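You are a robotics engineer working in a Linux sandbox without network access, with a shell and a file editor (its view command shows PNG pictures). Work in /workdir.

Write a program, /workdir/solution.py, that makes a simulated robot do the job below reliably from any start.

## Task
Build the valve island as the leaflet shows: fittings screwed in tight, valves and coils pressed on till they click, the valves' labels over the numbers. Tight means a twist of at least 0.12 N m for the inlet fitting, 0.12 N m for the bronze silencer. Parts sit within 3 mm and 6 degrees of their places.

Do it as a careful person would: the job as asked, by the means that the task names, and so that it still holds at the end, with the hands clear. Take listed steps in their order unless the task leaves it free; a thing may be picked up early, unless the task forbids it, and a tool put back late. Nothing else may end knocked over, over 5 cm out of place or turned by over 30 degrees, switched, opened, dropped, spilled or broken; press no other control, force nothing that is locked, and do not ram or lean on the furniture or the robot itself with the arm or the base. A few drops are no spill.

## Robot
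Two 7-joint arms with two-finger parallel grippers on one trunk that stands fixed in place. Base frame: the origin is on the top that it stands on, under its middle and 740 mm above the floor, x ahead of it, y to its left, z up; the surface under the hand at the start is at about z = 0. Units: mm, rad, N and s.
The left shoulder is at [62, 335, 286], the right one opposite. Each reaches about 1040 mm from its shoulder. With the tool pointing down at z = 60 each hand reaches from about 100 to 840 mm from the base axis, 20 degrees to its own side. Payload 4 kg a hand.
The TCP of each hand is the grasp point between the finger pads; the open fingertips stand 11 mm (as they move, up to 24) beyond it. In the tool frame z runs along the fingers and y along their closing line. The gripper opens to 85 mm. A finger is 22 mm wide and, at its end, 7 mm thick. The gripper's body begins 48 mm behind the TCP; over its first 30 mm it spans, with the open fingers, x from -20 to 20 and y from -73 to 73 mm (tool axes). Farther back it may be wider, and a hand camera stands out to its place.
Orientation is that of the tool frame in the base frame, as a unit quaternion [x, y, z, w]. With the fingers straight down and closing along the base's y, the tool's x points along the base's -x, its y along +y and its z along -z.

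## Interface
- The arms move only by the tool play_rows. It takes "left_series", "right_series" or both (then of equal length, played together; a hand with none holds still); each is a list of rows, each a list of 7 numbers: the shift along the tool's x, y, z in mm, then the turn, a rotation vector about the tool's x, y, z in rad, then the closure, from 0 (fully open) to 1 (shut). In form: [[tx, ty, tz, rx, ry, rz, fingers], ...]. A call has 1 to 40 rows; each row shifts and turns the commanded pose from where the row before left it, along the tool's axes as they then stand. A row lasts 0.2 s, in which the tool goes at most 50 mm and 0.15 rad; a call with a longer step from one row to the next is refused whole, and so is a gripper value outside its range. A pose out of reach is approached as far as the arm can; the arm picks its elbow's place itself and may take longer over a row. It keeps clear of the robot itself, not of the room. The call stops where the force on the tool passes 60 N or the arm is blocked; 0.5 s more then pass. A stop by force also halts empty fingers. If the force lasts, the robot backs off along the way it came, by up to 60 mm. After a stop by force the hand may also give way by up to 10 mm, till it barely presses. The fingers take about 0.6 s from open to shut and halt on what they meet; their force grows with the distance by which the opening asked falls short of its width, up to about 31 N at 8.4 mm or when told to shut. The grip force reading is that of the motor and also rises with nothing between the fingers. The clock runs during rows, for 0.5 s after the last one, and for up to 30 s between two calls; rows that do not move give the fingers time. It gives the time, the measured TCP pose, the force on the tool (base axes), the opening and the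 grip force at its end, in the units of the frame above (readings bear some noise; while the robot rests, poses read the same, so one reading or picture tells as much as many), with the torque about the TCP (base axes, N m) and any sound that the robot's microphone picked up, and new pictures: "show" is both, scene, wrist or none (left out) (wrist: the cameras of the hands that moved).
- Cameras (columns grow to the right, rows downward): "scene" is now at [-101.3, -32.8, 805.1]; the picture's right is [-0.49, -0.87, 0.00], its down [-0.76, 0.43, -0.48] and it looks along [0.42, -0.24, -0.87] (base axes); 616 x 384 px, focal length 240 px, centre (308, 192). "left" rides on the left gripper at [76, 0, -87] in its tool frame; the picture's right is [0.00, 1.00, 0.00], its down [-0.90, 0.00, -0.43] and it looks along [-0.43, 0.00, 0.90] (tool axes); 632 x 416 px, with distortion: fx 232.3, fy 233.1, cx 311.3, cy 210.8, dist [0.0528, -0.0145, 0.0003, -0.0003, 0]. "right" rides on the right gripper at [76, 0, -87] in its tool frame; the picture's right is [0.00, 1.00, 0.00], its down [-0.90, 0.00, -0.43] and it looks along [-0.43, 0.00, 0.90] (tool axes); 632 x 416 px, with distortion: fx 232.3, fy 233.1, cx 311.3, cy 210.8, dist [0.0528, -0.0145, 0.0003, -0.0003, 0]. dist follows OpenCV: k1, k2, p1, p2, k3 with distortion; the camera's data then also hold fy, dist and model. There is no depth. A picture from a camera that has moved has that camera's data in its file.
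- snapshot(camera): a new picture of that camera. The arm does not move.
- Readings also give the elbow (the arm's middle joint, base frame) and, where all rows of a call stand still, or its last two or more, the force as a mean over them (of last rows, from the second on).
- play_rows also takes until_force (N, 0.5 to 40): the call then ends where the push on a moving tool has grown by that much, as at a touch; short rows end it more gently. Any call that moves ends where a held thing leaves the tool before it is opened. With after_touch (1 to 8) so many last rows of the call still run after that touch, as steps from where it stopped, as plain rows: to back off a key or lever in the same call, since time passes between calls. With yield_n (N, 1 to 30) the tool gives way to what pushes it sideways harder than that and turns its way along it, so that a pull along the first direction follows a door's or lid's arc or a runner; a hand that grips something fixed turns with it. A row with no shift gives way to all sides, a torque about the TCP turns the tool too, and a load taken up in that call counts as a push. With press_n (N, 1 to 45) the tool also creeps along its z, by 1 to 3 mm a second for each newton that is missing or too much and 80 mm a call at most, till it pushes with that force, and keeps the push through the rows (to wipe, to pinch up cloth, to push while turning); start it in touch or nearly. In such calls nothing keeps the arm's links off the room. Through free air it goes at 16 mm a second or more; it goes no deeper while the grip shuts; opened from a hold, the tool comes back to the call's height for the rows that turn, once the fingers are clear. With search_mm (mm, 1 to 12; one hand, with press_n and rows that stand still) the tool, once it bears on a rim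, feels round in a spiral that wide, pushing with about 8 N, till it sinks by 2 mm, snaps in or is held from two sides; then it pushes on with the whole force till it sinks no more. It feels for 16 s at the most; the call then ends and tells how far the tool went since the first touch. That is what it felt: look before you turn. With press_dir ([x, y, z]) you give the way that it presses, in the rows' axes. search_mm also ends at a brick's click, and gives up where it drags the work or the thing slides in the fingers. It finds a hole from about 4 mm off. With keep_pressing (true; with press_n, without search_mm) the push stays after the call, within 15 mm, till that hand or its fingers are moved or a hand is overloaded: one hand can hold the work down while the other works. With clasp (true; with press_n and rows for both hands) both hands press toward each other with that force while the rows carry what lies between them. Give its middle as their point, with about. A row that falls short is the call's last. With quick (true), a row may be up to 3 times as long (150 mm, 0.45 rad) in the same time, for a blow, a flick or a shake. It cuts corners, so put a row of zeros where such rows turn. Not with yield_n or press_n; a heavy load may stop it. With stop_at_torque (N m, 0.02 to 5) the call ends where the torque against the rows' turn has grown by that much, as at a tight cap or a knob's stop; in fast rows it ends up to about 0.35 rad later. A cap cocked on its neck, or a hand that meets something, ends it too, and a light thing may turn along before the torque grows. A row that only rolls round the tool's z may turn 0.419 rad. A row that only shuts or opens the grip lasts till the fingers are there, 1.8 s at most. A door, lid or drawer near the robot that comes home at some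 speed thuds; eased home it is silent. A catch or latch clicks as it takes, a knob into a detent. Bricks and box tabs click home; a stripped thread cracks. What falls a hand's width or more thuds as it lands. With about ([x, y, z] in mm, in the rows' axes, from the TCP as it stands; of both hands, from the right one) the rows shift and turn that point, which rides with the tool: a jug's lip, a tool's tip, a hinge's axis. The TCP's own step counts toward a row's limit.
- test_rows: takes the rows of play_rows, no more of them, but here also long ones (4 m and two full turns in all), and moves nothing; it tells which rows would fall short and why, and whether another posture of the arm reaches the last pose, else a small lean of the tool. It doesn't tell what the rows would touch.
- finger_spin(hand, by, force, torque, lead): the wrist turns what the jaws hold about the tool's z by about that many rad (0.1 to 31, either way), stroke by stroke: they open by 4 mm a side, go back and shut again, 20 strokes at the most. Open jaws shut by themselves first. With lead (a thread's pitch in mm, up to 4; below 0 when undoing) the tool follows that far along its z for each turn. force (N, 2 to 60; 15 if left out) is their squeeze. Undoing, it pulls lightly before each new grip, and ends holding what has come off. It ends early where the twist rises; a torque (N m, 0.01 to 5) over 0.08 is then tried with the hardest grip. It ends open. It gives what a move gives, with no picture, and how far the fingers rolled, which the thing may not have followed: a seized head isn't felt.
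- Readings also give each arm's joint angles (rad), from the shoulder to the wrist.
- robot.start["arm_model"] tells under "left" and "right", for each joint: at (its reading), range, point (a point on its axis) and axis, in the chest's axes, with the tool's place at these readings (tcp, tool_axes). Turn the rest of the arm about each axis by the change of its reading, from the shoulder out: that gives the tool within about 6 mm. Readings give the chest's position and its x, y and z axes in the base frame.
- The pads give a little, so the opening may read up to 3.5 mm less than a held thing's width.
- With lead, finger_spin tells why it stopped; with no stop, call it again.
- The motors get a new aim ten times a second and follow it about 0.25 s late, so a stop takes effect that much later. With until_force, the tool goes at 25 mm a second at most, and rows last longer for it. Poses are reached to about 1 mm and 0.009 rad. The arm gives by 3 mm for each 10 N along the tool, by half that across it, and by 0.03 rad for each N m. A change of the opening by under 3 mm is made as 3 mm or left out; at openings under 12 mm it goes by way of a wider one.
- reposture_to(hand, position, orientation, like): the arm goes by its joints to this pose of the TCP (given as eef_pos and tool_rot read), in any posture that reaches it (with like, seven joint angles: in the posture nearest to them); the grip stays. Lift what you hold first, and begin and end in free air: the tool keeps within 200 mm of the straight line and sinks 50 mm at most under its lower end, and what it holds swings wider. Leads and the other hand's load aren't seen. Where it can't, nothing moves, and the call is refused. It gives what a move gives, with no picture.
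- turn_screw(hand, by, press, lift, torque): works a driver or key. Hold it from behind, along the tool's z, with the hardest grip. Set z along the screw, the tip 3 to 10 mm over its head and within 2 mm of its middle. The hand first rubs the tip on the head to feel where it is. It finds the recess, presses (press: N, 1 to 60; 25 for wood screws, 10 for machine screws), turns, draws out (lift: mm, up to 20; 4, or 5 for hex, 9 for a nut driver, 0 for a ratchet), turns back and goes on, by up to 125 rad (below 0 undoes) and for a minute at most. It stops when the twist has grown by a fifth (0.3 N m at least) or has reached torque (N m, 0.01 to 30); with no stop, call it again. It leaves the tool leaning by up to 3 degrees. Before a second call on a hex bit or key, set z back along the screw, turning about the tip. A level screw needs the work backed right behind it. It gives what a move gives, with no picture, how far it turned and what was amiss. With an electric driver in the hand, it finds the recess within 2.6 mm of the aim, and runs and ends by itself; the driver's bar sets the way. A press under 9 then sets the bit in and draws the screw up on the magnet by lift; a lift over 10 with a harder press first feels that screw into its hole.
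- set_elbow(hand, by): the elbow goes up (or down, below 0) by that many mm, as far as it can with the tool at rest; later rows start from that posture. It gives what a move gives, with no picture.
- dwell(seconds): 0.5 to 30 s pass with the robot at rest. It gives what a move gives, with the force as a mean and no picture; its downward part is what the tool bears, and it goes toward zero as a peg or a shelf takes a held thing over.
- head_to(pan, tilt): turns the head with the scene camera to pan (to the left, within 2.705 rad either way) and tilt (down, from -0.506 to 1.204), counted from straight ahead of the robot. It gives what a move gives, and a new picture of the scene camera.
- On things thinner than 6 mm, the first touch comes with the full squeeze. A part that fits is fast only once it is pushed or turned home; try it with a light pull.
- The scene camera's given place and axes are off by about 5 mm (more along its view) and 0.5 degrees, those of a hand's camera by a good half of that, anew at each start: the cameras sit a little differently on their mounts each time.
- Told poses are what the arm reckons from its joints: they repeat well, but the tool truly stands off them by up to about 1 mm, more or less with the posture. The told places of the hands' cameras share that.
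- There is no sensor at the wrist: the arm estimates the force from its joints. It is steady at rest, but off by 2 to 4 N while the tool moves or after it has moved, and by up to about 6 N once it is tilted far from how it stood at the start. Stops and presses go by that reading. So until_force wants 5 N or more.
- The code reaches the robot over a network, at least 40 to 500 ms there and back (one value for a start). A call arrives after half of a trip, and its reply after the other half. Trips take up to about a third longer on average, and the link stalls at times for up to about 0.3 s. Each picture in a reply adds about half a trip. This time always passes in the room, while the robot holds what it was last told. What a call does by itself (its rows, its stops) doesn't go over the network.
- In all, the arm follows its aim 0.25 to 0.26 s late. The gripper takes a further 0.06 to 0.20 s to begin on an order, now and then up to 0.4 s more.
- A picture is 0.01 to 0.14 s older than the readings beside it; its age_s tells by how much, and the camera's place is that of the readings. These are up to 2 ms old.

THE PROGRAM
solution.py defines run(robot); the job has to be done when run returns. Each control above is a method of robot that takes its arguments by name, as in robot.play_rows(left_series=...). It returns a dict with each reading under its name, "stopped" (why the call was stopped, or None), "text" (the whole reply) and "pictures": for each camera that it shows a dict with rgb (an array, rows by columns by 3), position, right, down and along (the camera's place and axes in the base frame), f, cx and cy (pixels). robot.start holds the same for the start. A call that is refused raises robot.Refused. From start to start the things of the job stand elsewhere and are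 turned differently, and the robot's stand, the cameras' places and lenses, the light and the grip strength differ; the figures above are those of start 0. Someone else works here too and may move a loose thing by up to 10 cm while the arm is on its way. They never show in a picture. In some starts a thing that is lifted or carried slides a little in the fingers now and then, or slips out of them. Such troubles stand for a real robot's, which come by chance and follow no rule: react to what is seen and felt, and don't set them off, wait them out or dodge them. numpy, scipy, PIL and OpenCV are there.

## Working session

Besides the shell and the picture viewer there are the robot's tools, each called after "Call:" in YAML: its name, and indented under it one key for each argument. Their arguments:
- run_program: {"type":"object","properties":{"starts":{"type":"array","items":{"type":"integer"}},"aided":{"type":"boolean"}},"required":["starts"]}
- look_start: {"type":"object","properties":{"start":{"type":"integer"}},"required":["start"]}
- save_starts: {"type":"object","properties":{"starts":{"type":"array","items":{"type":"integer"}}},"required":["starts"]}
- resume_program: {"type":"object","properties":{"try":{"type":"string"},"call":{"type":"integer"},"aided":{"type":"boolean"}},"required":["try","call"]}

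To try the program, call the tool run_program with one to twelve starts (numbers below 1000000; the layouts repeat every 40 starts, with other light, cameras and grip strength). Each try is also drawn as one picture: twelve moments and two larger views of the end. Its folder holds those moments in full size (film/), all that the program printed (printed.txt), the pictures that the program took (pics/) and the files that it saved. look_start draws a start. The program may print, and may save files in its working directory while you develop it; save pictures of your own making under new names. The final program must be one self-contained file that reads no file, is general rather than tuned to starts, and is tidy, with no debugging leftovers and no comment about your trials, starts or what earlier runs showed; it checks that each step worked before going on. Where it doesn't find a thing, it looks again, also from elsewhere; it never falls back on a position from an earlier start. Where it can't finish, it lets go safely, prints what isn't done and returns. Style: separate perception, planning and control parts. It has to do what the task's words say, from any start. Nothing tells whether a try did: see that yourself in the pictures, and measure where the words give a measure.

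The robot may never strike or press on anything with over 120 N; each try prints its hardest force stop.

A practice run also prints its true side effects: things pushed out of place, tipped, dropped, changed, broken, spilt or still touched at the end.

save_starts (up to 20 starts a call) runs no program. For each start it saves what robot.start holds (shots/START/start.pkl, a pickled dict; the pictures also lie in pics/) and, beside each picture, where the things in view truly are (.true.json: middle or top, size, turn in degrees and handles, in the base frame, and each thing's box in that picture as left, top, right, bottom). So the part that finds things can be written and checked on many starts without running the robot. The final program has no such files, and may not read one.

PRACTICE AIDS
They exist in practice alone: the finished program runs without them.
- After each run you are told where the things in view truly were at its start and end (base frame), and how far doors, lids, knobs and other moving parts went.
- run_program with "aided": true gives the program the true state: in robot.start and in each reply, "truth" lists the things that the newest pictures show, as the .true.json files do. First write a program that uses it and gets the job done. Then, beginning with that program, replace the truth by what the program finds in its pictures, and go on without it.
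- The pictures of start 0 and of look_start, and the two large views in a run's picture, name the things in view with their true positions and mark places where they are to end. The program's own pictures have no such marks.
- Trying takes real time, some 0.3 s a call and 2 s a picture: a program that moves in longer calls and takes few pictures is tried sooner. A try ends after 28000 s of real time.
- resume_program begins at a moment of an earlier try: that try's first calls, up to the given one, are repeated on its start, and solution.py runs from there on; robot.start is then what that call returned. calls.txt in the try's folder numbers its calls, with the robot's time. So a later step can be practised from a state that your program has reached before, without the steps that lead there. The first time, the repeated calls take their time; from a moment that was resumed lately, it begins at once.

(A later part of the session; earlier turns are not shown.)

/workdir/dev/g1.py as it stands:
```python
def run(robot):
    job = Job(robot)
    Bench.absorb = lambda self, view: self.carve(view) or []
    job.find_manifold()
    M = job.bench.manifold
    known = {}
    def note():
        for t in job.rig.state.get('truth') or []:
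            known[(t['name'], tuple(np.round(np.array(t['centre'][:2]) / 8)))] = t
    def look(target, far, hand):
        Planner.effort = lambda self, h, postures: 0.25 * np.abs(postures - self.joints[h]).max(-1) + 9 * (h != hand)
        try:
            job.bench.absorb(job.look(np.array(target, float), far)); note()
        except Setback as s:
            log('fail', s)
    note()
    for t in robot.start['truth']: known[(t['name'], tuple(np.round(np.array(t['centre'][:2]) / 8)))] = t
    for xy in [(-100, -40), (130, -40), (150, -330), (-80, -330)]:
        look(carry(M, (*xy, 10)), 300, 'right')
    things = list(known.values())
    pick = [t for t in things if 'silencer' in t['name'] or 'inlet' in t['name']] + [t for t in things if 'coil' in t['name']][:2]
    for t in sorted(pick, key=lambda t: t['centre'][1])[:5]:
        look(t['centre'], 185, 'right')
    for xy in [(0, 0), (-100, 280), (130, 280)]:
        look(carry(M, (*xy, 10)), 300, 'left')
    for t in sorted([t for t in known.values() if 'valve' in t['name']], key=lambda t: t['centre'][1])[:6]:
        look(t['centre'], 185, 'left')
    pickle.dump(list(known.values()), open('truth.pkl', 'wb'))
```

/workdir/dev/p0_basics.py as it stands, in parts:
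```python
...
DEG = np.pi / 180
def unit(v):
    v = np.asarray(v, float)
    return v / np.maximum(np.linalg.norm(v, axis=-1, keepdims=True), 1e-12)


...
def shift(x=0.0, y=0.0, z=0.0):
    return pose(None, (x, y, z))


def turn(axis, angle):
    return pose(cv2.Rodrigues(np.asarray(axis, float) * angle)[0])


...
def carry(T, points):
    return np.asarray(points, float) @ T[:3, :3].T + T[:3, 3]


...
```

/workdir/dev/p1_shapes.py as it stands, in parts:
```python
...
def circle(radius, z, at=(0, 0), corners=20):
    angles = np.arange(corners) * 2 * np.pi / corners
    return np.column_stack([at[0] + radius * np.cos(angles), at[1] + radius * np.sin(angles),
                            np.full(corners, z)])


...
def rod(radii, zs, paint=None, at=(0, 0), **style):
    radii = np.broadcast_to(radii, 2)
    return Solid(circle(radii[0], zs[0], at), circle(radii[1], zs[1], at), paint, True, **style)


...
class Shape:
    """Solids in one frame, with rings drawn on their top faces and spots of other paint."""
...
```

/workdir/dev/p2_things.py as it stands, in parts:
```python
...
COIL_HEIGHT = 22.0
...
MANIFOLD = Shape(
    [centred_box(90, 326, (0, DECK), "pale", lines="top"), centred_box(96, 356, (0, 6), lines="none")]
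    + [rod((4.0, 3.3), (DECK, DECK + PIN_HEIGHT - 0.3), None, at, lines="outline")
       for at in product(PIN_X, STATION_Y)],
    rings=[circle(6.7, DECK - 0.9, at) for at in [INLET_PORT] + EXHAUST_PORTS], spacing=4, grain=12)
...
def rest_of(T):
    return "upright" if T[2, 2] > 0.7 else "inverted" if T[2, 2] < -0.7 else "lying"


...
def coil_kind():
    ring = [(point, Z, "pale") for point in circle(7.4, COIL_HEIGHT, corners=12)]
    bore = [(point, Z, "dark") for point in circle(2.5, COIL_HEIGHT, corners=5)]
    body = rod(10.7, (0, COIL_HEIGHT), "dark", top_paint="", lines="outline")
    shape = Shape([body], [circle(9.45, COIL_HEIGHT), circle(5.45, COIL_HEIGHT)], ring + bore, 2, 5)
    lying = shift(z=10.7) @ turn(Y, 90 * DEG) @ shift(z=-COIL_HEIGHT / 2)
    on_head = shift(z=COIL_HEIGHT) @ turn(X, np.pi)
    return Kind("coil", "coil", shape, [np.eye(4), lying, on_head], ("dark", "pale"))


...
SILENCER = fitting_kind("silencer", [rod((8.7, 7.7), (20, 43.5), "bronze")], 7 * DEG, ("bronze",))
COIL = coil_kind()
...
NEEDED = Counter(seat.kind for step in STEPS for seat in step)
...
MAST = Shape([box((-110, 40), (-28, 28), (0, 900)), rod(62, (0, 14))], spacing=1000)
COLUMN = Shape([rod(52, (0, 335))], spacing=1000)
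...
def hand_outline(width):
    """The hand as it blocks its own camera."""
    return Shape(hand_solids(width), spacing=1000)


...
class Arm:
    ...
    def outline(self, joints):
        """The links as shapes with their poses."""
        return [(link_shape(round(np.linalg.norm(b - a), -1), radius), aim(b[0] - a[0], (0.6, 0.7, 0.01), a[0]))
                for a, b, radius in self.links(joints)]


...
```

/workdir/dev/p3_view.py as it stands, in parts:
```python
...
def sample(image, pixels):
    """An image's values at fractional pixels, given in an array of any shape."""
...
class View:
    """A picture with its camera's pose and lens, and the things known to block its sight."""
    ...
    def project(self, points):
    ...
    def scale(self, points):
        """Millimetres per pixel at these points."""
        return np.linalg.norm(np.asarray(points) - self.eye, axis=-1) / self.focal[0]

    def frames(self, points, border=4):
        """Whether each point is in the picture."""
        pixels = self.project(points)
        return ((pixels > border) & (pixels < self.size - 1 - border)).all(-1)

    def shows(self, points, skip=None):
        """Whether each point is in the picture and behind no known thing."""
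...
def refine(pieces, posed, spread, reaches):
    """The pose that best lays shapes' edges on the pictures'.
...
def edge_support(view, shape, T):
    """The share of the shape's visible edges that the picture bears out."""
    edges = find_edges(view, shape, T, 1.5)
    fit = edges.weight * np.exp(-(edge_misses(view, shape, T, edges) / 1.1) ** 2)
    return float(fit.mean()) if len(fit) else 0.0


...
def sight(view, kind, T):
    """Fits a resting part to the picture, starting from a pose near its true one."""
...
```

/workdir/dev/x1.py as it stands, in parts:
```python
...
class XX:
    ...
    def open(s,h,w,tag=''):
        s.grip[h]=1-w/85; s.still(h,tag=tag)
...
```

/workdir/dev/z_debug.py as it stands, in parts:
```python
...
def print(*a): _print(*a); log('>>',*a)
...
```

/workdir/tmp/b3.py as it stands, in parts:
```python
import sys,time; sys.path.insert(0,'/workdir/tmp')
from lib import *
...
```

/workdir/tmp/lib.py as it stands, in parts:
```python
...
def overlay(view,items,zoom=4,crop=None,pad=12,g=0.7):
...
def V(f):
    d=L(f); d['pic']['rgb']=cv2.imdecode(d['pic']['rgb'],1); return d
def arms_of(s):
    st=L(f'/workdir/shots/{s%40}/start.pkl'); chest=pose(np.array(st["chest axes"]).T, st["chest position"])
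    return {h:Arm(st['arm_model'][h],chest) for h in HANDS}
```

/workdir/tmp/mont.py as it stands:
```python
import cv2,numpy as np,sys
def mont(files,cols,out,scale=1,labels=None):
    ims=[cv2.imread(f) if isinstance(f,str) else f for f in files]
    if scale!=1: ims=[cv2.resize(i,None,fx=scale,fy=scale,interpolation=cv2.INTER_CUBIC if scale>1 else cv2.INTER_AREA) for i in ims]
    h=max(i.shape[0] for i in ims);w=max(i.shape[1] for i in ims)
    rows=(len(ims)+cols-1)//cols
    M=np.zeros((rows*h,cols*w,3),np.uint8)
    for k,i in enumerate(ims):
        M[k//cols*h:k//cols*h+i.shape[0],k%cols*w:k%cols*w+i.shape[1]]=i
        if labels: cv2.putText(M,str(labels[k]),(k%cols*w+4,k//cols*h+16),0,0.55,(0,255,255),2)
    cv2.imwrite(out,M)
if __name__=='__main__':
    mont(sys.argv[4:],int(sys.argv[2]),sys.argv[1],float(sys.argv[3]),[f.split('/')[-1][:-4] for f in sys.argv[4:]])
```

Call:
run_program:
  starts: [40,41,44,45,47,52,53,54,55,66]
  aided: true

```text
start 40: the program ran to its end; ended at 96 s after 48 calls; force stops 0; side effects: none; picture: runs/017_start40/film.png
truly, at the start (base frame, mm): red valve middle [501.0, -64.0, 10.0], turned -147.0 degrees; white valve middle [145.0, 79.0, 10.0], turned -86.0 degrees; blue valve middle [165.0, -275.0, 10.0], turned 119.0 degrees; yellow valve middle [362.0, -161.0, 10.0], turned -89.0 degrees; green valve middle [280.0, 12.0, 10.0], turned -117.0 degrees; orange valve middle [110.0, -154.0, 10.0], turned -80.0 degrees; solenoid coil middle [450.0, -368.0, 11.0], turned -94.0 degrees; solenoid coil middle [314.0, -587.0, 11.0], turned 12.0 degrees; solenoid coil middle [553.0, -752.0, 11.0], turned -2.0 degrees; solenoid coil middle [433.0, -424.0, 11.0], turned -157.0 degrees; solenoid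 coil middle [523.0, -666.0, 11.0], turned 146.0 degrees; solenoid coil middle [413.0, -322.0, 11.0], turned 65.0 degrees; inlet fitting middle [462.0, -486.0, 12.0], turned 109.0 degrees; bronze silencer middle [336.0, -368.0, 11.0], turned -51.0 degrees; bronze silencer middle [350.0, -415.0, 11.0], turned 130.0 degrees; valve island leaflet middle [623.0, -406.0, 133.0], turned -94.0 degrees
truly, at the end (base frame, mm): red valve middle [501.0, -64.0, 10.0], turned -147.0 degrees; white valve middle [145.0, 79.0, 10.0], turned -86.0 degrees; blue valve middle [165.0, -275.0, 10.0], turned 119.0 degrees; yellow valve middle [362.0, -161.0, 10.0], turned -89.0 degrees; green valve middle [280.0, 12.0, 10.0], turned -117.0 degrees; orange valve middle [110.0, -154.0, 10.0], turned -80.0 degrees; solenoid coil middle [64.0, -415.0, 11.0], turned -166.0 degrees; solenoid coil middle [450.0, -368.0, 11.0], turned -94.0 degrees; solenoid coil middle [146.0, -565.0, 11.0], turned -175.0 degrees; solenoid coil middle [314.0, -587.0, 11.0], turned 12.0 degrees; solenoid coil middle [553.0, -752.0, 11.0], turned -2.0 degrees; solenoid coil middle [433.0, -424.0, 11.0], turned -157.0 degrees; solenoid coil middle [523.0, -666.0, 11.0], turned 146.0 degrees; solenoid coil middle [413.0, -322.0, 11.0], turned 65.0 degrees; solenoid coil middle [167.0, -444.0, 11.0], turned 163.0 degrees; inlet fitting middle [462.0, -486.0, 12.0], turned 109.0 degrees

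start 41: the program ran to its end; ended at 96 s after 46 calls; force stops 0; side effects: none; picture: runs/017_start41/film.png
truly, at the start (base frame, mm): red valve middle [319.0, 300.0, 10.0], turned -143.0 degrees; white valve middle [169.0, 385.0, 10.0], turned 111.0 degrees; blue valve middle [158.0, 158.0, 24.0], turned 0.0 degrees; yellow valve middle [399.0, 56.0, 10.0], turned 102.0 degrees; green valve middle [395.0, 389.0, 10.0], turned 7.0 degrees; orange valve middle [498.0, 404.0, 10.0], turned -64.0 degrees; solenoid coil middle [-19.0, -211.0, 11.0], turned -104.0 degrees; solenoid coil middle [219.0, -384.0, 11.0], turned 66.0 degrees; solenoid coil middle [205.0, -214.0, 11.0], turned -16.0 degrees; solenoid coil middle [280.0, -248.0, 11.0], turned 145.0 degrees; solenoid coil middle [146.0, -59.0, 11.0], turned 177.0 degrees; solenoid coil middle [307.0, -297.0, 11.0], turned -74.0 degrees; solenoid coil middle [278.0, -81.0, 11.0], turned 128.0 degrees; solenoid coil middle [274.0, -19.0, 11.0], turned 123.0 degrees; solenoid coil middle [315.0, -168.0, 11.0], turned 152.0 degrees; inlet fitting middle [390.0, -22.0, 12.0], turned -41.0 degrees
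truly, at the end (base frame, mm): red valve middle [319.0, 300.0, 10.0], turned -143.0 degrees; white valve middle [169.0, 385.0, 10.0], turned 111.0 degrees; blue valve middle [158.0, 158.0, 24.0], turned 0.0 degrees; yellow valve middle [399.0, 56.0, 10.0], turned 102.0 degrees; green valve middle [395.0, 389.0, 10.0], turned 7.0 degrees; orange valve middle [498.0, 404.0, 10.0], turned -64.0 degrees; solenoid coil middle [-19.0, -211.0, 11.0], turned -104.0 degrees; solenoid coil middle [219.0, -384.0, 11.0], turned 66.0 degrees; solenoid coil middle [205.0, -214.0, 11.0], turned -16.0 degrees; solenoid coil middle [280.0, -248.0, 11.0], turned 145.0 degrees; solenoid coil middle [146.0, -59.0, 11.0], turned 177.0 degrees; solenoid coil middle [307.0, -297.0, 11.0], turned -74.0 degrees; solenoid coil middle [278.0, -81.0, 11.0], turned 128.0 degrees; solenoid coil middle [274.0, -19.0, 11.0], turned 123.0 degrees; solenoid coil middle [315.0, -168.0, 11.0], turned 152.0 degrees; inlet fitting middle [390.0, -22.0, 12.0], turned -41.0 degrees

start 44: the program ran to its end; ended at 92 s after 43 calls; force stops 0; side effects: none; picture: runs/017_start44/film.png
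truly, at the start (base frame, mm): red valve middle [273.0, 244.0, 24.0], turned -178.0 degrees; white valve middle [84.0, 217.0, 10.0], turned -107.0 degrees; blue valve middle [364.0, 223.0, 10.0], turned 138.0 degrees; yellow valve middle [221.0, 394.0, 10.0], turned -147.0 degrees; green valve middle [266.0, 547.0, 10.0], turned -15.0 degrees; orange valve middle [497.0, 434.0, 10.0], turned -127.0 degrees; solenoid coil middle [229.0, -256.0, 11.0], turned 177.0 degrees; solenoid coil middle [328.0, 83.0, 11.0], turned 133.0 degrees; solenoid coil middle [137.0, -90.0, 11.0], turned 131.0 degrees; solenoid coil middle [142.0, 94.0, 11.0], turned -85.0 degrees; solenoid coil middle [289.0, -299.0, 11.0], turned -177.0 degrees; solenoid coil middle [413.0, 112.0, 11.0], turned 143.0 degrees; solenoid coil middle [258.0, -34.0, 11.0], turned -20.0 degrees; solenoid coil middle [30.0, -164.0, 11.0], turned 157.0 degrees; solenoid coil middle [555.0, -99.0, 11.0], turned 95.0 degrees; inlet fitting middle [-33.0, 89.0, 12.0], turned -9.0 degrees
truly, at the end (base frame, mm): red valve middle [273.0, 244.0, 24.0], turned -178.0 degrees; white valve middle [-5.0, 232.0, 10.0], turned -122.0 degrees; blue valve middle [364.0, 223.0, 10.0], turned 138.0 degrees; yellow valve middle [221.0, 394.0, 10.0], turned -147.0 degrees; green valve middle [266.0, 547.0, 10.0], turned -15.0 degrees; orange valve middle [497.0, 434.0, 10.0], turned -127.0 degrees; solenoid coil middle [229.0, -256.0, 11.0], turned 177.0 degrees; solenoid coil middle [328.0, 83.0, 11.0], turned 133.0 degrees; solenoid coil middle [137.0, -90.0, 11.0], turned 131.0 degrees; solenoid coil middle [142.0, 94.0, 11.0], turned -85.0 degrees; solenoid coil middle [289.0, -299.0, 11.0], turned -177.0 degrees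; solenoid coil middle [413.0, 112.0, 11.0], turned 143.0 degrees; solenoid coil middle [258.0, -34.0, 11.0], turned -20.0 degrees; solenoid coil middle [30.0, -164.0, 11.0], turned 157.0 degrees; solenoid coil middle [555.0, -99.0, 11.0], turned 95.0 degrees; inlet fitting middle [-33.0, 89.0, 12.0], turned -9.0 degrees

start 45: the program ran to its end; ended at 100 s after 46 calls; force stops 0; side effects: none; picture: runs/017_start45/film.png
truly, at the start (base frame, mm): red valve middle [375.0, 294.0, 10.0], turned -76.0 degrees; white valve middle [107.0, 104.0, 10.0], turned -131.0 degrees; blue valve middle [214.0, 478.0, 10.0], turned 38.0 degrees; yellow valve middle [445.0, 52.0, 10.0], turned -132.0 degrees; green valve middle [215.0, 319.0, 10.0], turned -99.0 degrees; orange valve middle [496.0, 352.0, 10.0], turned -39.0 degrees; solenoid coil middle [148.0, -133.0, 11.0], turned 178.0 degrees; solenoid coil middle [180.0, -373.0, 11.0], turned 41.0 degrees; solenoid coil middle [146.0, -290.0, 11.0], turned 167.0 degrees; solenoid coil middle [307.0, -119.0, 11.0], turned 11.0 degrees; solenoid coil middle [342.0, -176.0, 11.0], turned 40.0 degrees; solenoid coil middle [605.0, -207.0, 11.0], turned -137.0 degrees; solenoid coil middle [179.0, -213.0, 11.0], turned 19.0 degrees; solenoid coil middle [451.0, -24.0, 11.0], turned -90.0 degrees; solenoid coil middle [308.0, -264.0, 11.0], turned -123.0 degrees; inlet fitting middle [247.0, -202.0, 12.0], turned -106.0 degrees
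truly, at the end (base frame, mm): red valve middle [375.0, 294.0, 10.0], turned -76.0 degrees; white valve middle [107.0, 104.0, 10.0], turned -131.0 degrees; blue valve middle [214.0, 478.0, 10.0], turned 38.0 degrees; yellow valve middle [445.0, 52.0, 10.0], turned -132.0 degrees; green valve middle [215.0, 319.0, 10.0], turned -99.0 degrees; orange valve middle [496.0, 352.0, 10.0], turned -39.0 degrees; solenoid coil middle [148.0, -133.0, 11.0], turned 178.0 degrees; solenoid coil middle [180.0, -373.0, 11.0], turned 41.0 degrees; solenoid coil middle [146.0, -290.0, 11.0], turned 167.0 degrees; solenoid coil middle [307.0, -119.0, 11.0], turned 11.0 degrees; solenoid coil middle [342.0, -176.0, 11.0], turned 40.0 degrees; solenoid coil middle [605.0, -207.0, 11.0], turned -137.0 degrees; solenoid coil middle [179.0, -213.0, 11.0], turned 19.0 degrees; solenoid coil middle [451.0, -24.0, 11.0], turned -90.0 degrees; solenoid coil middle [308.0, -264.0, 11.0], turned -123.0 degrees; inlet fitting middle [247.0, -202.0, 12.0], turned -106.0 degrees

start 47: the program ran to its end; ended at 94 s after 46 calls; force stops 0; side effects: none; picture: runs/017_start47/film.png
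truly, at the start (base frame, mm): red valve middle [347.0, -373.0, 10.0], turned -54.0 degrees; white valve middle [273.0, -110.0, 10.0], turned -96.0 degrees; blue valve middle [422.0, -258.0, 10.0], turned 2.0 degrees; yellow valve middle [207.0, 47.0, 10.0], turned -30.0 degrees; green valve middle [95.0, -241.0, 10.0], turned -173.0 degrees; orange valve middle [73.0, -98.0, 10.0], turned 55.0 degrees; solenoid coil middle [232.0, -857.0, 11.0], turned -30.0 degrees; solenoid coil middle [327.0, -702.0, 11.0], turned -16.0 degrees; solenoid coil middle [591.0, -656.0, 11.0], turned 64.0 degrees; solenoid coil middle [328.0, -532.0, 11.0], turned -112.0 degrees; solenoid coil middle [86.0, -671.0, 11.0], turned 126.0 degrees; solenoid coil middle [491.0, -829.0, 11.0], turned 8.0 degrees; solenoid coil middle [352.0, -584.0, 11.0], turned 94.0 degrees; solenoid coil middle [135.0, -611.0, 11.0], turned -145.0 degrees; solenoid coil middle [328.0, -819.0, 11.0], turned -36.0 degrees; inlet fitting middle [224.0, -786.0, 12.0], turned -6.0 degrees
truly, at the end (base frame, mm): red valve middle [347.0, -373.0, 10.0], turned -54.0 degrees; white valve middle [273.0, -110.0, 10.0], turned -96.0 degrees; blue valve middle [422.0, -258.0, 10.0], turned 2.0 degrees; yellow valve middle [207.0, 47.0, 10.0], turned -30.0 degrees; green valve middle [95.0, -241.0, 10.0], turned -173.0 degrees; orange valve middle [73.0, -98.0, 10.0], turned 55.0 degrees; solenoid coil middle [232.0, -857.0, 11.0], turned -30.0 degrees; solenoid coil middle [327.0, -702.0, 11.0], turned -16.0 degrees; solenoid coil middle [591.0, -656.0, 11.0], turned 64.0 degrees; solenoid coil middle [86.0, -671.0, 11.0], turned 126.0 degrees; solenoid coil middle [491.0, -829.0, 11.0], turned 8.0 degrees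; solenoid coil middle [352.0, -584.0, 11.0], turned 94.0 degrees; solenoid coil middle [135.0, -611.0, 11.0], turned -145.0 degrees; solenoid coil middle [328.0, -819.0, 11.0], turned -36.0 degrees; inlet fitting middle [224.0, -786.0, 12.0], turned -6.0 degrees; bronze silencer middle [393.0, -497.0, 11.0], turned -178.0 degrees

start 52: the program ran to its end; ended at 93 s after 47 calls; force stops 0; side effects: none; picture: runs/017_start52/film.png
truly, at the start (base frame, mm): red valve middle [168.0, 213.0, 10.0], turned -112.0 degrees; white valve middle [379.0, 85.0, 10.0], turned -11.0 degrees; blue valve middle [126.0, 41.0, 10.0], turned 2.0 degrees; yellow valve middle [431.0, -77.0, 10.0], turned -99.0 degrees; green valve middle [219.0, 71.0, 10.0], turned -160.0 degrees; orange valve middle [391.0, 189.0, 10.0], turned -160.0 degrees; solenoid coil middle [461.0, -183.0, 11.0], turned 122.0 degrees; solenoid coil middle [327.0, -46.0, 11.0], turned 65.0 degrees; solenoid coil middle [183.0, -55.0, 11.0], turned 113.0 degrees; solenoid coil middle [284.0, -492.0, 11.0], turned 106.0 degrees; solenoid coil middle [208.0, -296.0, 11.0], turned -92.0 degrees; solenoid coil middle [344.0, -444.0, 11.0], turned -76.0 degrees; solenoid coil middle [353.0, -183.0, 11.0], turned -23.0 degrees; solenoid coil middle [420.0, -228.0, 11.0], turned 89.0 degrees; solenoid coil middle [138.0, -220.0, 11.0], turned 30.0 degrees; inlet fitting middle [280.0, -374.0, 12.0], turned -58.0 degrees
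truly, at the end (base frame, mm): red valve middle [168.0, 213.0, 10.0], turned -112.0 degrees; white valve middle [379.0, 85.0, 10.0], turned -11.0 degrees; blue valve middle [126.0, 41.0, 10.0], turned 2.0 degrees; yellow valve middle [431.0, -77.0, 10.0], turned -99.0 degrees; green valve middle [219.0, 71.0, 10.0], turned -160.0 degrees; solenoid coil middle [461.0, -183.0, 11.0], turned 122.0 degrees; solenoid coil middle [327.0, -46.0, 11.0], turned 65.0 degrees; solenoid coil middle [183.0, -55.0, 11.0], turned 113.0 degrees; solenoid coil middle [284.0, -492.0, 11.0], turned 106.0 degrees; solenoid coil middle [208.0, -296.0, 11.0], turned -92.0 degrees; solenoid coil middle [344.0, -444.0, 11.0], turned -76.0 degrees; solenoid coil middle [353.0, -183.0, 11.0], turned -23.0 degrees; solenoid coil middle [420.0, -228.0, 11.0], turned 89.0 degrees; solenoid coil middle [138.0, -220.0, 11.0], turned 30.0 degrees; inlet fitting middle [280.0, -374.0, 12.0], turned -58.0 degrees; bronze silencer middle [357.0, -292.0, 11.0], turned 9.0 degrees

start 53: the program ran to its end; ended at 100 s after 47 calls; force stops 0; side effects: none; picture: runs/017_start53/film.png
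truly, at the start (base frame, mm): red valve middle [363.0, 184.0, 10.0], turned -178.0 degrees; white valve middle [431.0, 83.0, 10.0], turned -178.0 degrees; blue valve middle [398.0, 286.0, 10.0], turned -101.0 degrees; yellow valve middle [346.0, -10.0, 10.0], turned -25.0 degrees; green valve middle [102.0, 134.0, 10.0], turned 180.0 degrees; orange valve middle [190.0, 282.0, 10.0], turned -1.0 degrees; solenoid coil middle [432.0, 20.0, 11.0], turned 59.0 degrees; solenoid coil middle [518.0, -239.0, 11.0], turned -21.0 degrees; solenoid coil middle [331.0, -86.0, 11.0], turned 111.0 degrees; solenoid coil middle [192.0, -295.0, 11.0], turned -4.0 degrees; solenoid coil middle [125.0, -264.0, 11.0], turned -168.0 degrees; solenoid coil middle [306.0, -259.0, 11.0], turned 158.0 degrees; solenoid coil middle [427.0, -157.0, 11.0], turned -73.0 degrees; solenoid coil middle [395.0, -86.0, 11.0], turned 174.0 degrees; solenoid coil middle [161.0, -79.0, 11.0], turned -92.0 degrees; inlet fitting middle [364.0, -144.0, 12.0], turned 152.0 degrees
truly, at the end (base frame, mm): red valve middle [363.0, 184.0, 10.0], turned -178.0 degrees; white valve middle [431.0, 83.0, 10.0], turned -178.0 degrees; blue valve middle [398.0, 286.0, 10.0], turned -101.0 degrees; yellow valve middle [346.0, -10.0, 10.0], turned -25.0 degrees; green valve middle [102.0, 134.0, 10.0], turned 180.0 degrees; orange valve middle [190.0, 282.0, 10.0], turned -1.0 degrees; solenoid coil middle [432.0, 20.0, 11.0], turned 59.0 degrees; solenoid coil middle [518.0, -239.0, 11.0], turned -21.0 degrees; solenoid coil middle [331.0, -86.0, 11.0], turned 111.0 degrees; solenoid coil middle [192.0, -295.0, 11.0], turned -4.0 degrees; solenoid coil middle [125.0, -264.0, 11.0], turned -168.0 degrees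; solenoid coil middle [306.0, -259.0, 11.0], turned 158.0 degrees; solenoid coil middle [427.0, -157.0, 11.0], turned -73.0 degrees; solenoid coil middle [395.0, -86.0, 11.0], turned 174.0 degrees; solenoid coil middle [161.0, -79.0, 11.0], turned -92.0 degrees; inlet fitting middle [364.0, -144.0, 12.0], turned 152.0 degrees

start 54: the program ran to its end; ended at 91 s after 48 calls; force stops 0; side effects: none; picture: runs/017_start54/film.png
truly, at the start (base frame, mm): red valve middle [243.0, 315.0, 10.0], turned 69.0 degrees; white valve middle [60.0, 154.0, 10.0], turned 135.0 degrees; blue valve middle [464.0, 400.0, 10.0], turned -173.0 degrees; yellow valve middle [369.0, 58.0, 10.0], turned 147.0 degrees; green valve middle [384.0, 245.0, 10.0], turned 85.0 degrees; orange valve middle [351.0, 357.0, 10.0], turned 42.0 degrees; solenoid coil middle [44.0, -96.0, 11.0], turned 110.0 degrees; solenoid coil middle [320.0, -249.0, 11.0], turned -129.0 degrees; solenoid coil middle [270.0, -341.0, 11.0], turned 40.0 degrees; solenoid coil middle [273.0, -165.0, 11.0], turned -70.0 degrees; solenoid coil middle [525.0, -397.0, 11.0], turned -135.0 degrees; solenoid coil middle [290.0, -443.0, 11.0], turned -107.0 degrees; solenoid coil middle [238.0, -386.0, 11.0], turned 32.0 degrees; solenoid coil middle [77.0, 35.0, 11.0], turned 110.0 degrees; solenoid coil middle [244.0, -284.0, 11.0], turned 74.0 degrees; inlet fitting middle [183.0, -264.0, 12.0], turned 150.0 degrees
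truly, at the end (base frame, mm): red valve middle [243.0, 315.0, 10.0], turned 69.0 degrees; white valve middle [60.0, 154.0, 10.0], turned 135.0 degrees; blue valve middle [464.0, 400.0, 10.0], turned -173.0 degrees; yellow valve middle [369.0, 58.0, 10.0], turned 147.0 degrees; green valve middle [384.0, 245.0, 10.0], turned 85.0 degrees; orange valve middle [351.0, 357.0, 10.0], turned 42.0 degrees; solenoid coil middle [44.0, -96.0, 11.0], turned 110.0 degrees; solenoid coil middle [320.0, -249.0, 11.0], turned -129.0 degrees; solenoid coil middle [270.0, -341.0, 11.0], turned 40.0 degrees; solenoid coil middle [273.0, -165.0, 11.0], turned -70.0 degrees; solenoid coil middle [525.0, -397.0, 11.0], turned -135.0 degrees; solenoid coil middle [290.0, -443.0, 11.0], turned -107.0 degrees; solenoid coil middle [238.0, -386.0, 11.0], turned 32.0 degrees; solenoid coil middle [77.0, 35.0, 11.0], turned 110.0 degrees; solenoid coil middle [244.0, -284.0, 11.0], turned 74.0 degrees; inlet fitting middle [183.0, -264.0, 12.0], turned 150.0 degrees

start 55: the program ran to its end; ended at 95 s after 48 calls; force stops 0; side effects: none; picture: runs/017_start55/film.png
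truly, at the start (base frame, mm): red valve middle [86.0, 64.0, 10.0], turned -40.0 degrees; white valve middle [248.0, 385.0, 10.0], turned 145.0 degrees; yellow valve middle [403.0, 356.0, 10.0], turned -87.0 degrees; green valve middle [428.0, 175.0, 10.0], turned -30.0 degrees; orange valve middle [74.0, 217.0, 10.0], turned -134.0 degrees; solenoid coil middle [182.0, 2.0, 11.0], turned -42.0 degrees; solenoid coil middle [295.0, -254.0, 11.0], turned -102.0 degrees; solenoid coil middle [360.0, -43.0, 11.0], turned 71.0 degrees; solenoid coil middle [191.0, -306.0, 11.0], turned 43.0 degrees; solenoid coil middle [102.0, -107.0, 11.0], turned 137.0 degrees; solenoid coil middle [291.0, -300.0, 11.0], turned 94.0 degrees; solenoid coil middle [332.0, 27.0, 11.0], turned -19.0 degrees; solenoid coil middle [365.0, -212.0, 11.0], turned 146.0 degrees; solenoid coil middle [400.0, -5.0, 11.0], turned 0.0 degrees; inlet fitting middle [347.0, 78.0, 12.0], turned 101.0 degrees; bronze silencer middle [106.0, -208.0, 11.0], turned 179.0 degrees
truly, at the end (base frame, mm): red valve middle [86.0, 64.0, 10.0], turned -40.0 degrees; white valve middle [248.0, 385.0, 10.0], turned 145.0 degrees; blue valve middle [132.0, 446.0, 10.0], turned 7.0 degrees; yellow valve middle [403.0, 356.0, 10.0], turned -87.0 degrees; green valve middle [428.0, 175.0, 10.0], turned -30.0 degrees; orange valve middle [74.0, 217.0, 10.0], turned -134.0 degrees; solenoid coil middle [182.0, 2.0, 11.0], turned -42.0 degrees; solenoid coil middle [295.0, -254.0, 11.0], turned -102.0 degrees; solenoid coil middle [360.0, -43.0, 11.0], turned 71.0 degrees; solenoid coil middle [191.0, -306.0, 11.0], turned 43.0 degrees; solenoid coil middle [102.0, -107.0, 11.0], turned 137.0 degrees; solenoid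 coil middle [291.0, -300.0, 11.0], turned 94.0 degrees; solenoid coil middle [332.0, 27.0, 11.0], turned -19.0 degrees; solenoid coil middle [365.0, -212.0, 11.0], turned 146.0 degrees; solenoid coil middle [400.0, -5.0, 11.0], turned 0.0 degrees; inlet fitting middle [347.0, 78.0, 12.0], turned 101.0 degrees

start 66: the program ran to its end; ended at 107 s after 49 calls; force stops 0; side effects: none; picture: runs/017_start66/film.png
truly, at the start (base frame, mm): red valve middle [392.0, 318.0, 10.0], turned -81.0 degrees; white valve middle [332.0, 150.0, 10.0], turned 94.0 degrees; blue valve middle [379.0, 51.0, 10.0], turned 72.0 degrees; yellow valve middle [186.0, 441.0, 10.0], turned -158.0 degrees; green valve middle [460.0, 439.0, 10.0], turned 30.0 degrees; orange valve middle [53.0, 217.0, 10.0], turned -111.0 degrees; solenoid coil middle [350.0, -171.0, 11.0], turned -26.0 degrees; solenoid coil middle [96.0, 88.0, 11.0], turned -143.0 degrees; solenoid coil middle [127.0, -198.0, 11.0], turned 43.0 degrees; solenoid coil middle [335.0, -336.0, 11.0], turned -57.0 degrees; solenoid coil middle [261.0, -102.0, 11.0], turned 74.0 degrees; solenoid coil middle [517.0, -331.0, 11.0], turned -173.0 degrees; solenoid coil middle [458.0, -38.0, 11.0], turned -105.0 degrees; solenoid coil middle [500.0, -110.0, 11.0], turned -4.0 degrees; solenoid coil middle [370.0, -27.0, 11.0], turned -119.0 degrees; inlet fitting middle [406.0, 136.0, 12.0], turned -175.0 degrees
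truly, at the end (base frame, mm): red valve middle [392.0, 318.0, 10.0], turned -81.0 degrees; white valve middle [332.0, 150.0, 10.0], turned 94.0 degrees; blue valve middle [379.0, 51.0, 10.0], turned 72.0 degrees; yellow valve middle [186.0, 441.0, 10.0], turned -158.0 degrees; green valve middle [460.0, 439.0, 10.0], turned 30.0 degrees; orange valve middle [53.0, 217.0, 10.0], turned -111.0 degrees; solenoid coil middle [350.0, -171.0, 11.0], turned -26.0 degrees; solenoid coil middle [96.0, 88.0, 11.0], turned -143.0 degrees; solenoid coil middle [127.0, -198.0, 11.0], turned 43.0 degrees; solenoid coil middle [335.0, -336.0, 11.0], turned -57.0 degrees; solenoid coil middle [261.0, -102.0, 11.0], turned 74.0 degrees; solenoid coil middle [517.0, -331.0, 11.0], turned -173.0 degrees; solenoid coil middle [458.0, -38.0, 11.0], turned -105.0 degrees; solenoid coil middle [500.0, -110.0, 11.0], turned -4.0 degrees; solenoid coil middle [370.0, -27.0, 11.0], turned -119.0 degrees; inlet fitting middle [406.0, 136.0, 12.0], turned -175.0 degrees
```

```bash
cd /workdir; for d in runs/017*; do echo $d $(ls $d/v*.pkl | wc -l) $(grep -c fail $d/log.txt) $(tail -1 $d/log.txt | cut -c1-100); done; grep fail runs/017*/log.txt | head; cut -c1-100 runs/017_start44/log.txt | sed -n 8,30p; python3 - <<'E'
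import pickle
d=pickle.load(open('runs/017_start44/'+sorted(__import__('os').listdir('runs/017_start44'))[-1],'rb'))
print(d['truth'][0]); print([t['name'] for t in d['truth']])
E
```

```text
runs/017_start40 18 1 48 view l [231.9 8.5 186.1] cpu 10
runs/017_start41 17 0 46 view l [538.6 427.5 184.3] cpu 11
runs/017_start44 16 1 43 view l [220.2 573.9 193.3] cpu 10
runs/017_start45 17 0 46 view l [307.2 532.4 162.1] cpu 9
runs/017_start47 18 1 46 view l [180.6 -97.9 161.4] cpu 9
runs/017_start52 17 0 47 view l [288.5 143. 127.5] cpu 9
runs/017_start53 17 0 47 view l [348.4 289.7 188.8] cpu 10
runs/017_start54 17 0 48 view l [423.3 372.3 185.9] cpu 9
runs/017_start55 18 0 48 view l [142. 451.8 195.6] cpu 9
runs/017_start66 17 0 49 view l [196.8 448.6 194.6] cpu 10
runs/017_start40/log.txt:fail no way found
runs/017_start44/log.txt:fail no way found
runs/017_start47/log.txt:fail no way found
  8 view r [157.6 208.3 272.1] cpu 4
  9 30 repo r [112.2 135.4 212.2] w 85.2 F [2.2, 1.1, 1.8]
  10 view r [ 74.1 202.9 300.5] cpu 4
  11 32 repo r [342.7 135.6 211.3] w 85.2 F [-0.7, 0.5, 0.9]
  12 view r [304.8 203.3 299.6] cpu 5
  13 35 repo r [ 367.7 -154.5  211.6] w 85.2 F [-0.4, 1.5, 0.1]
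  14 view r [407.7 -89.2 298.8] cpu 5
  15 38 repo r [172.3 -94.8 197.6] w 85.2 F [1.6, 1.9, 0.9]
  16 view r [224.9  -8.  253.7] cpu 5
  17 40 repo r [ 244.4 -228.9  100.2] w 85.2 F [-1.3, 3.6, 0.0]
  18 view r [ 302.6 -132.4  127.8] cpu 6
  19 43 repo r [315.4  61.4 102.4] w 85.2 F [-0.6, -0.2, 0.4]
  20 view r [355.5 126.8 189.5] cpu 6
  21 46 repo r [ -6.6 104.3 101.7] w 85.2 F [0.9, 2.5, -0.4]
  22 view r [ 91.9 159.1 129.2] cpu 6
  23 49 repo r [268.9 -61.3 269.3] w 85.2 F [0.2, 2.4, 1.4]
  24 52 repo r [ 259.6 -330.9  359.9] w 85.2 F [0.7, 1.3, 0.8]
  25 57 repo r [   3.9 -655.6  360.1] w 85.2 F [-0.3, 1.0, 2.1]
  26 60 repo l [306.7 446.4 303.7] w 85.2 F [-0.8, -0.1, 0.4]
  27 62 repo l [211.9 175.8 211.7] w 85.2 F [1.7, -0.4, 0.4]
  28 view l [171.6 243.7 303.8] cpu 7
fail no way found
  29 67 repo l [343.  455.9 211.5] w 85.2 F [-0.3, -2.9, 1.6]
{'name': 'red valve', 'centre': [273.0, 244.0, 24.0], 'size': [20.0, 82.0, 47.0], 'yaw': -178.0, 'tilt': 0, 'foot_top_z': [0.0, 47.0]}
['red valve', 'white valve', 'blue valve', 'yellow valve', 'green valve', 'orange valve', 'solenoid coil', 'solenoid coil', 'solenoid coil', 'solenoid coil', 'solenoid coil', 'solenoid coil', 'solenoid coil', 'solenoid coil', 'solenoid coil', 'inlet fitting']
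```

```bash
cd /workdir; cat > tmp/ds.py <<'E'
import sys,time; sys.path.insert(0,'/workdir/tmp')
from lib import *
KIND={k.name:k for k in NEEDED}; KIND['solenoid coil']=COIL; KIND['bronze silencer']=SILENCER
def body_of(arms): return [(MAST,np.eye(4))]+[(COLUMN,shift(*a.foot)) for a in arms.values()]
def mkview(d,arms,things=()):
    bl=[(hand_outline(round(d['width'])),d['tool'])]+body_of(arms)+[l for h,a in arms.items() for l in a.outline(d['joints'][h])[:3]]
    return View(d['pic'],d['camera'],bl+list(things),d['mat'])
def build(run):
    s=int(run.split('start')[1]); arms=arms_of(s); fs=sorted(glob.glob(run+'/v*.pkl')); ds=[V(f) for f in fs]
    M=ds[-1]['manifold']; vs=[mkview(d,arms,[(MANIFOLD,M)]) for d in ds]
    things={}
    for k,d in enumerate(ds):
        for t in d['truth']:
            if t['name'] in KIND: things.setdefault((t['name'],tuple(t['centre'])),[t,[]])[1].append(k)
    out=[]
    for (name,c),(t,ks) in things.items():
        kind=KIND[name]; c=np.array(c); 
        moved=NEEDED[kind]==1 and sum(n==name for n,_ in things)>1
        cand=[k for k in (ks if moved else range(len(ds))) if vs[k].shows(c[None])[0] and vs[k].frames(c,25)]
        cand=sorted(cand,key=lambda k: vs[k].scale(c))[:3]
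        if not cand: continue
        best=(0,None)
        for resting in kind.rests:
            if kind is COIL and resting is not kind.rests[0]: continue
            if kind.family=='valve' and (rest_of(resting)=='upright')!=(c[2]>15): continue
            if kind.family=='fitting' and rest_of(resting)!='lying': continue
            for yaw in ([0] if kind is COIL else np.arange(36)*10*DEG):
              for roll in ([0,20,40] if kind.family=='fitting' else [0]):
                T=turn(Z,yaw)@resting@turn(Z,roll*DEG); T=shift(*((c-carry(T,kind.shape.middle))*(1,1,0)))@T
                sc=sum(edge_support(vs[k],kind.shape,T) for k in cand[:1])
                T=refine([(vs[k],kind.shape,np.eye(4)) for k in cand[:2]],lambda v: shift(*(c+(*v[:2],0)))@turn(Z,v[2])@shift(*-c)@T,(1.5,1.5,0.1),(4,2.5,1.5))
                sc=np.mean([edge_support(vs[k],kind.shape,T) for k in cand])
                if sc>best[0]: best=(sc,T)
        out.append(dict(name=kind.name,c=c,T=best[1],sup=best[0],views=ks if moved else None,yaw=t['yaw']))
    return dict(run=run,s=s,fs=fs,M=M,things=out)
if __name__=='__main__':
    from multiprocessing import Pool
    cv2.setNumThreads(1)
    R=Pool(2).map(build,sorted(glob.glob('runs/017*')))
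    pickle.dump(R,open('tmp/ds.pkl','wb'))
    for r in R: print(r['s'],len(r['things']),' '.join('%s:%.2f/%.1f'%(t['name'][:2],t['sup'],np.linalg.norm((carry(t['T'],KIND[t['name']].shape.middle)-t['c'])[:2])) for t in r['things']))
E
export OMP_NUM_THREADS=1 OPENBLAS_NUM_THREADS=1; time python3 tmp/ds.py
```

```text
40 17 re:0.61/0.6 wh:0.66/0.8 bl:0.62/1.1 ye:0.69/0.4 gr:0.52/0.5 or:0.46/0.5 co:0.65/0.8 co:0.76/0.5 co:0.70/0.2 co:0.71/0.6 co:0.72/0.1 co:0.69/0.8 co:0.75/1.0 co:0.64/0.8 in:0.55/0.9 si:0.42/0.5 si:0.48/0.5
41 16 re:0.56/0.3 wh:0.75/0.9 bl:0.61/0.8 ye:0.42/0.4 gr:0.52/0.7 or:0.42/0.7 co:0.64/0.7 co:0.66/1.4 co:0.53/1.1 co:0.43/0.2 co:0.60/0.6 co:0.41/0.1 co:0.60/1.2 co:0.64/1.2 co:0.73/0.4 in:0.51/1.0
44 17 re:0.44/0.7 wh:0.57/0.5 bl:0.53/0.2 ye:0.51/1.1 gr:0.38/0.7 or:0.51/1.0 co:0.79/0.2 co:0.64/0.2 co:0.78/1.0 co:0.77/0.2 co:0.81/1.1 co:0.63/0.6 co:0.79/1.0 co:0.72/0.7 co:0.51/0.5 in:0.52/0.3 wh:0.66/3.6
45 16 re:0.68/0.9 wh:0.68/0.3 bl:0.50/0.5 ye:0.55/0.6 gr:0.69/1.3 or:0.59/0.8 co:0.65/0.1 co:0.65/0.9 co:0.60/0.9 co:0.65/0.2 co:0.62/0.3 co:0.68/0.3 co:0.56/0.4 co:0.66/0.4 co:0.68/1.1 in:0.52/0.3
47 18 re:0.63/0.5 wh:0.59/0.4 bl:0.58/0.3 ye:0.75/0.6 gr:0.70/0.4 or:0.74/0.7 co:0.75/0.5 co:0.83/0.8 co:0.72/1.3 co:0.82/0.8 si:0.47/1.4 si:0.50/0.3 co:0.54/0.5 co:0.61/0.8 in:0.54/1.2 co:0.65/0.7 co:0.80/1.6 co:0.51/0.4
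52 16 re:0.43/0.8 wh:0.40/1.0 bl:0.55/0.4 ye:0.47/0.6 gr:0.29/0.9 or:0.38/0.9 co:0.83/0.6 co:0.57/0.5 co:0.69/0.4 co:0.81/0.2 co:0.61/0.8 co:0.68/0.7 co:0.46/0.1 co:0.76/1.0 co:0.61/0.2 in:0.60/0.4
53 16 re:0.52/0.4 wh:0.36/0.9 bl:0.45/0.6 ye:0.44/0.5 gr:0.55/0.8 or:0.43/0.3 co:0.71/0.6 co:0.45/0.5 co:0.60/0.1 co:0.82/1.6 co:0.69/1.6 co:0.59/0.6 co:0.52/0.2 co:0.63/0.3 co:0.52/0.6 in:0.49/1.0
54 16 re:0.44/0.5 wh:0.45/1.0 bl:0.53/0.9 ye:0.43/1.4 gr:0.46/1.5 or:0.58/0.6 co:0.37/0.8 co:0.63/1.0 co:0.63/0.9 co:0.53/0.4 co:0.56/1.3 co:0.58/0.7 co:0.62/1.3 co:0.47/0.9 co:0.63/1.2 in:0.48/0.9
55 17 re:0.45/1.0 wh:0.49/0.5 ye:0.56/0.7 gr:0.53/1.5 or:0.53/1.0 co:0.66/0.2 co:0.83/0.7 co:0.67/0.7 co:0.80/0.3 co:0.62/0.3 co:0.79/0.4 co:0.58/0.7 co:0.78/0.6 co:0.51/0.1 in:0.55/0.4 si:0.49/0.7 bl:0.59/0.3
66 16 re:0.50/0.2 wh:0.53/0.6 bl:0.37/0.9 ye:0.65/0.9 gr:0.69/0.6 or:0.68/0.5 co:0.83/0.9 co:0.76/0.6 co:0.82/0.6 co:0.81/1.5 co:0.83/0.4 co:0.61/1.0 co:0.61/0.5 co:0.59/0.7 co:0.61/0.7 in:0.51/0.4
real	1m11.162s
user	1m58.929s
sys	0m0.506s
```

```bash
cd /workdir; cat > tmp/b4.py <<'E'
import sys; sys.path.insert(0,'/workdir/tmp')
from ds import *
R=L('tmp/ds.pkl'); ims=[]; lab=[]
for r in R:
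    if r['s'] not in (40,52,54,66,47): continue
    arms=arms_of(r['s']); vs=[mkview(V(f),arms,[(MANIFOLD,r['M'])]) for f in r['fs']]
    seen=set()
    for t in r['things']:
        if t['name'] in seen or t['name'][:2] in('or','ye'): continue
        seen.add(t['name']); c=t['c']; kind=KIND[t['name']]
        k=min([k for k in range(len(vs)) if vs[k].shows(c[None])[0] and vs[k].frames(c,25)],key=lambda k: vs[k].scale(c))
        s=sight(vs[k],kind,t['T']); ims.append(overlay(vs[k],[(kind.shape,s.pose)],210,pad=6)); lab.append('%d %.2f p%.2f s%.1f'%(r['s'],s.edge,s.paint,s.scale))
mont(ims[:35],7,'tmp/o.png',1,lab)
E
python3 tmp/b4.py
```

```text
(no output)
```

View /workdir/tmp/o.png

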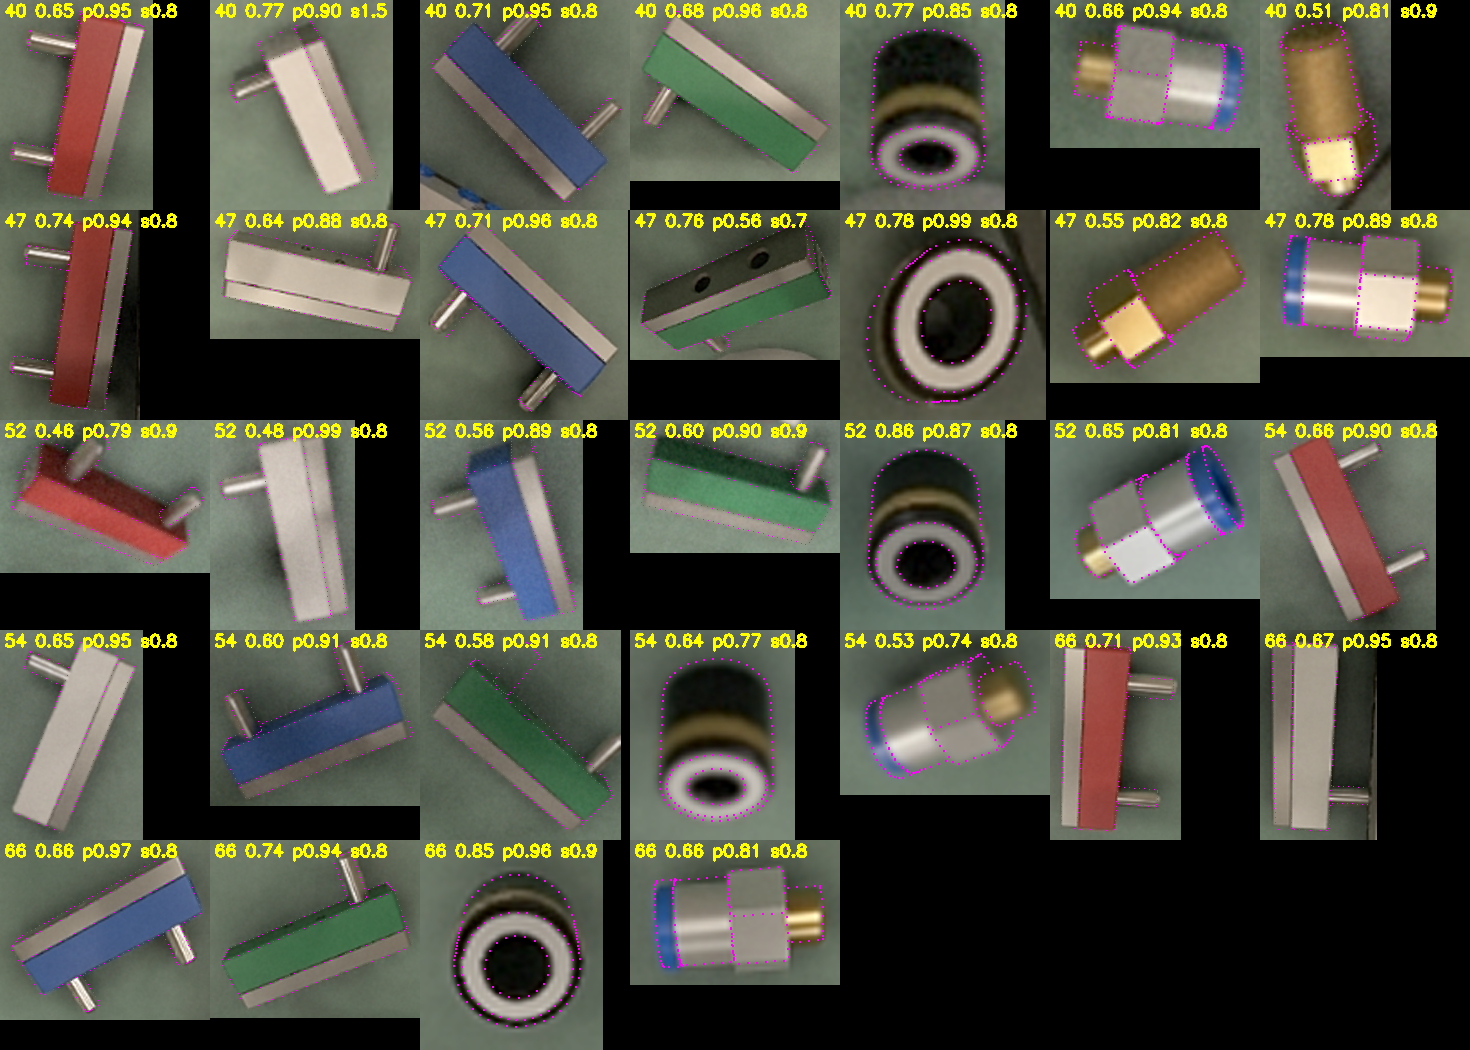

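```bash
cd /workdir; python3 - <<'E'
p='dev/p2_things.py'; s=open(p).read()
old=s[s.index('    body = rod(10.7'):s.index('    lying = shift(z=10.7)')]
new='''    band = [(point, unit(point * (1, 1, 0)), "bronze") for point in circle(10.7, 14.5, corners=14)]
    body = rod(10.7, (0, COIL_HEIGHT), "dark", top_paint="", lines="outline")
    shape = Shape([body], [circle(9.45, COIL_HEIGHT), circle(5.45, COIL_HEIGHT)], ring + bore + band, 2, 5)
'''
print(old)
E
cat > tmp/b5.py <<'E'
import sys; sys.path.insert(0,'/workdir/tmp')
from ds import *
R=L('tmp/ds.pkl'); prof=[]
for r in R:
    arms=arms_of(r['s']); vs=[mkview(V(f),arms,[(MANIFOLD,r['M'])]) for f in r['fs']]
    for t in r['things']:
        if t['name']!='coil': continue
        for v in vs:
            c=t['c']; d=unit(v.eye-c)
            if v.scale(c)<1 and d[2]<0.85 and v.shows(c[None])[0] and v.frames(c,25):
                T=sight(v,COIL,t['T']).pose; n=unit(d*(1,1,0))
                prof.append(sample(v.colours,v.project(T[:3,3]+10.7*n+np.arange(0,23)[:,None]*Z)))
print(len(prof)); print(np.c_[np.arange(23),np.median(prof,0)].T)
E
python3 tmp/b5.py
```

```text
    body = rod(10.7, (0, COIL_HEIGHT), "dark", top_paint="", lines="outline")
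    shape = Shape([body], [circle(9.45, COIL_HEIGHT), circle(5.45, COIL_HEIGHT)], ring + bore, 2, 5)

44
[[ 0.    1.    2.    3.    4.    5.    6.    7.    8.    9.   10.   11.   12.   13.   14.   15.   16.   17.   18.   19.   20.   21.   22.  ]
 [ 0.01 -0.01  0.    0.02  0.03  0.04  0.04  0.04  0.05  0.05  0.07  0.09  0.15  0.24  0.27  0.29  0.3   0.31  0.33  0.32  0.26  0.23  0.21]
 [ 0.01 -0.01 -0.02  0.01  0.04  0.04  0.05  0.04  0.03  0.02  0.01 -0.02 -0.18 -0.36 -0.42 -0.41 -0.42 -0.39 -0.41 -0.36 -0.16 -0.    0.05]
 [-0.63 -1.07 -1.53 -1.68 -1.72 -1.73 -1.71 -1.69 -1.67 -1.66 -1.66 -1.65 -1.62 -1.42 -0.92 -0.59 -0.46 -0.52 -0.84 -1.29 -1.47 -1.33 -0.85]]
```

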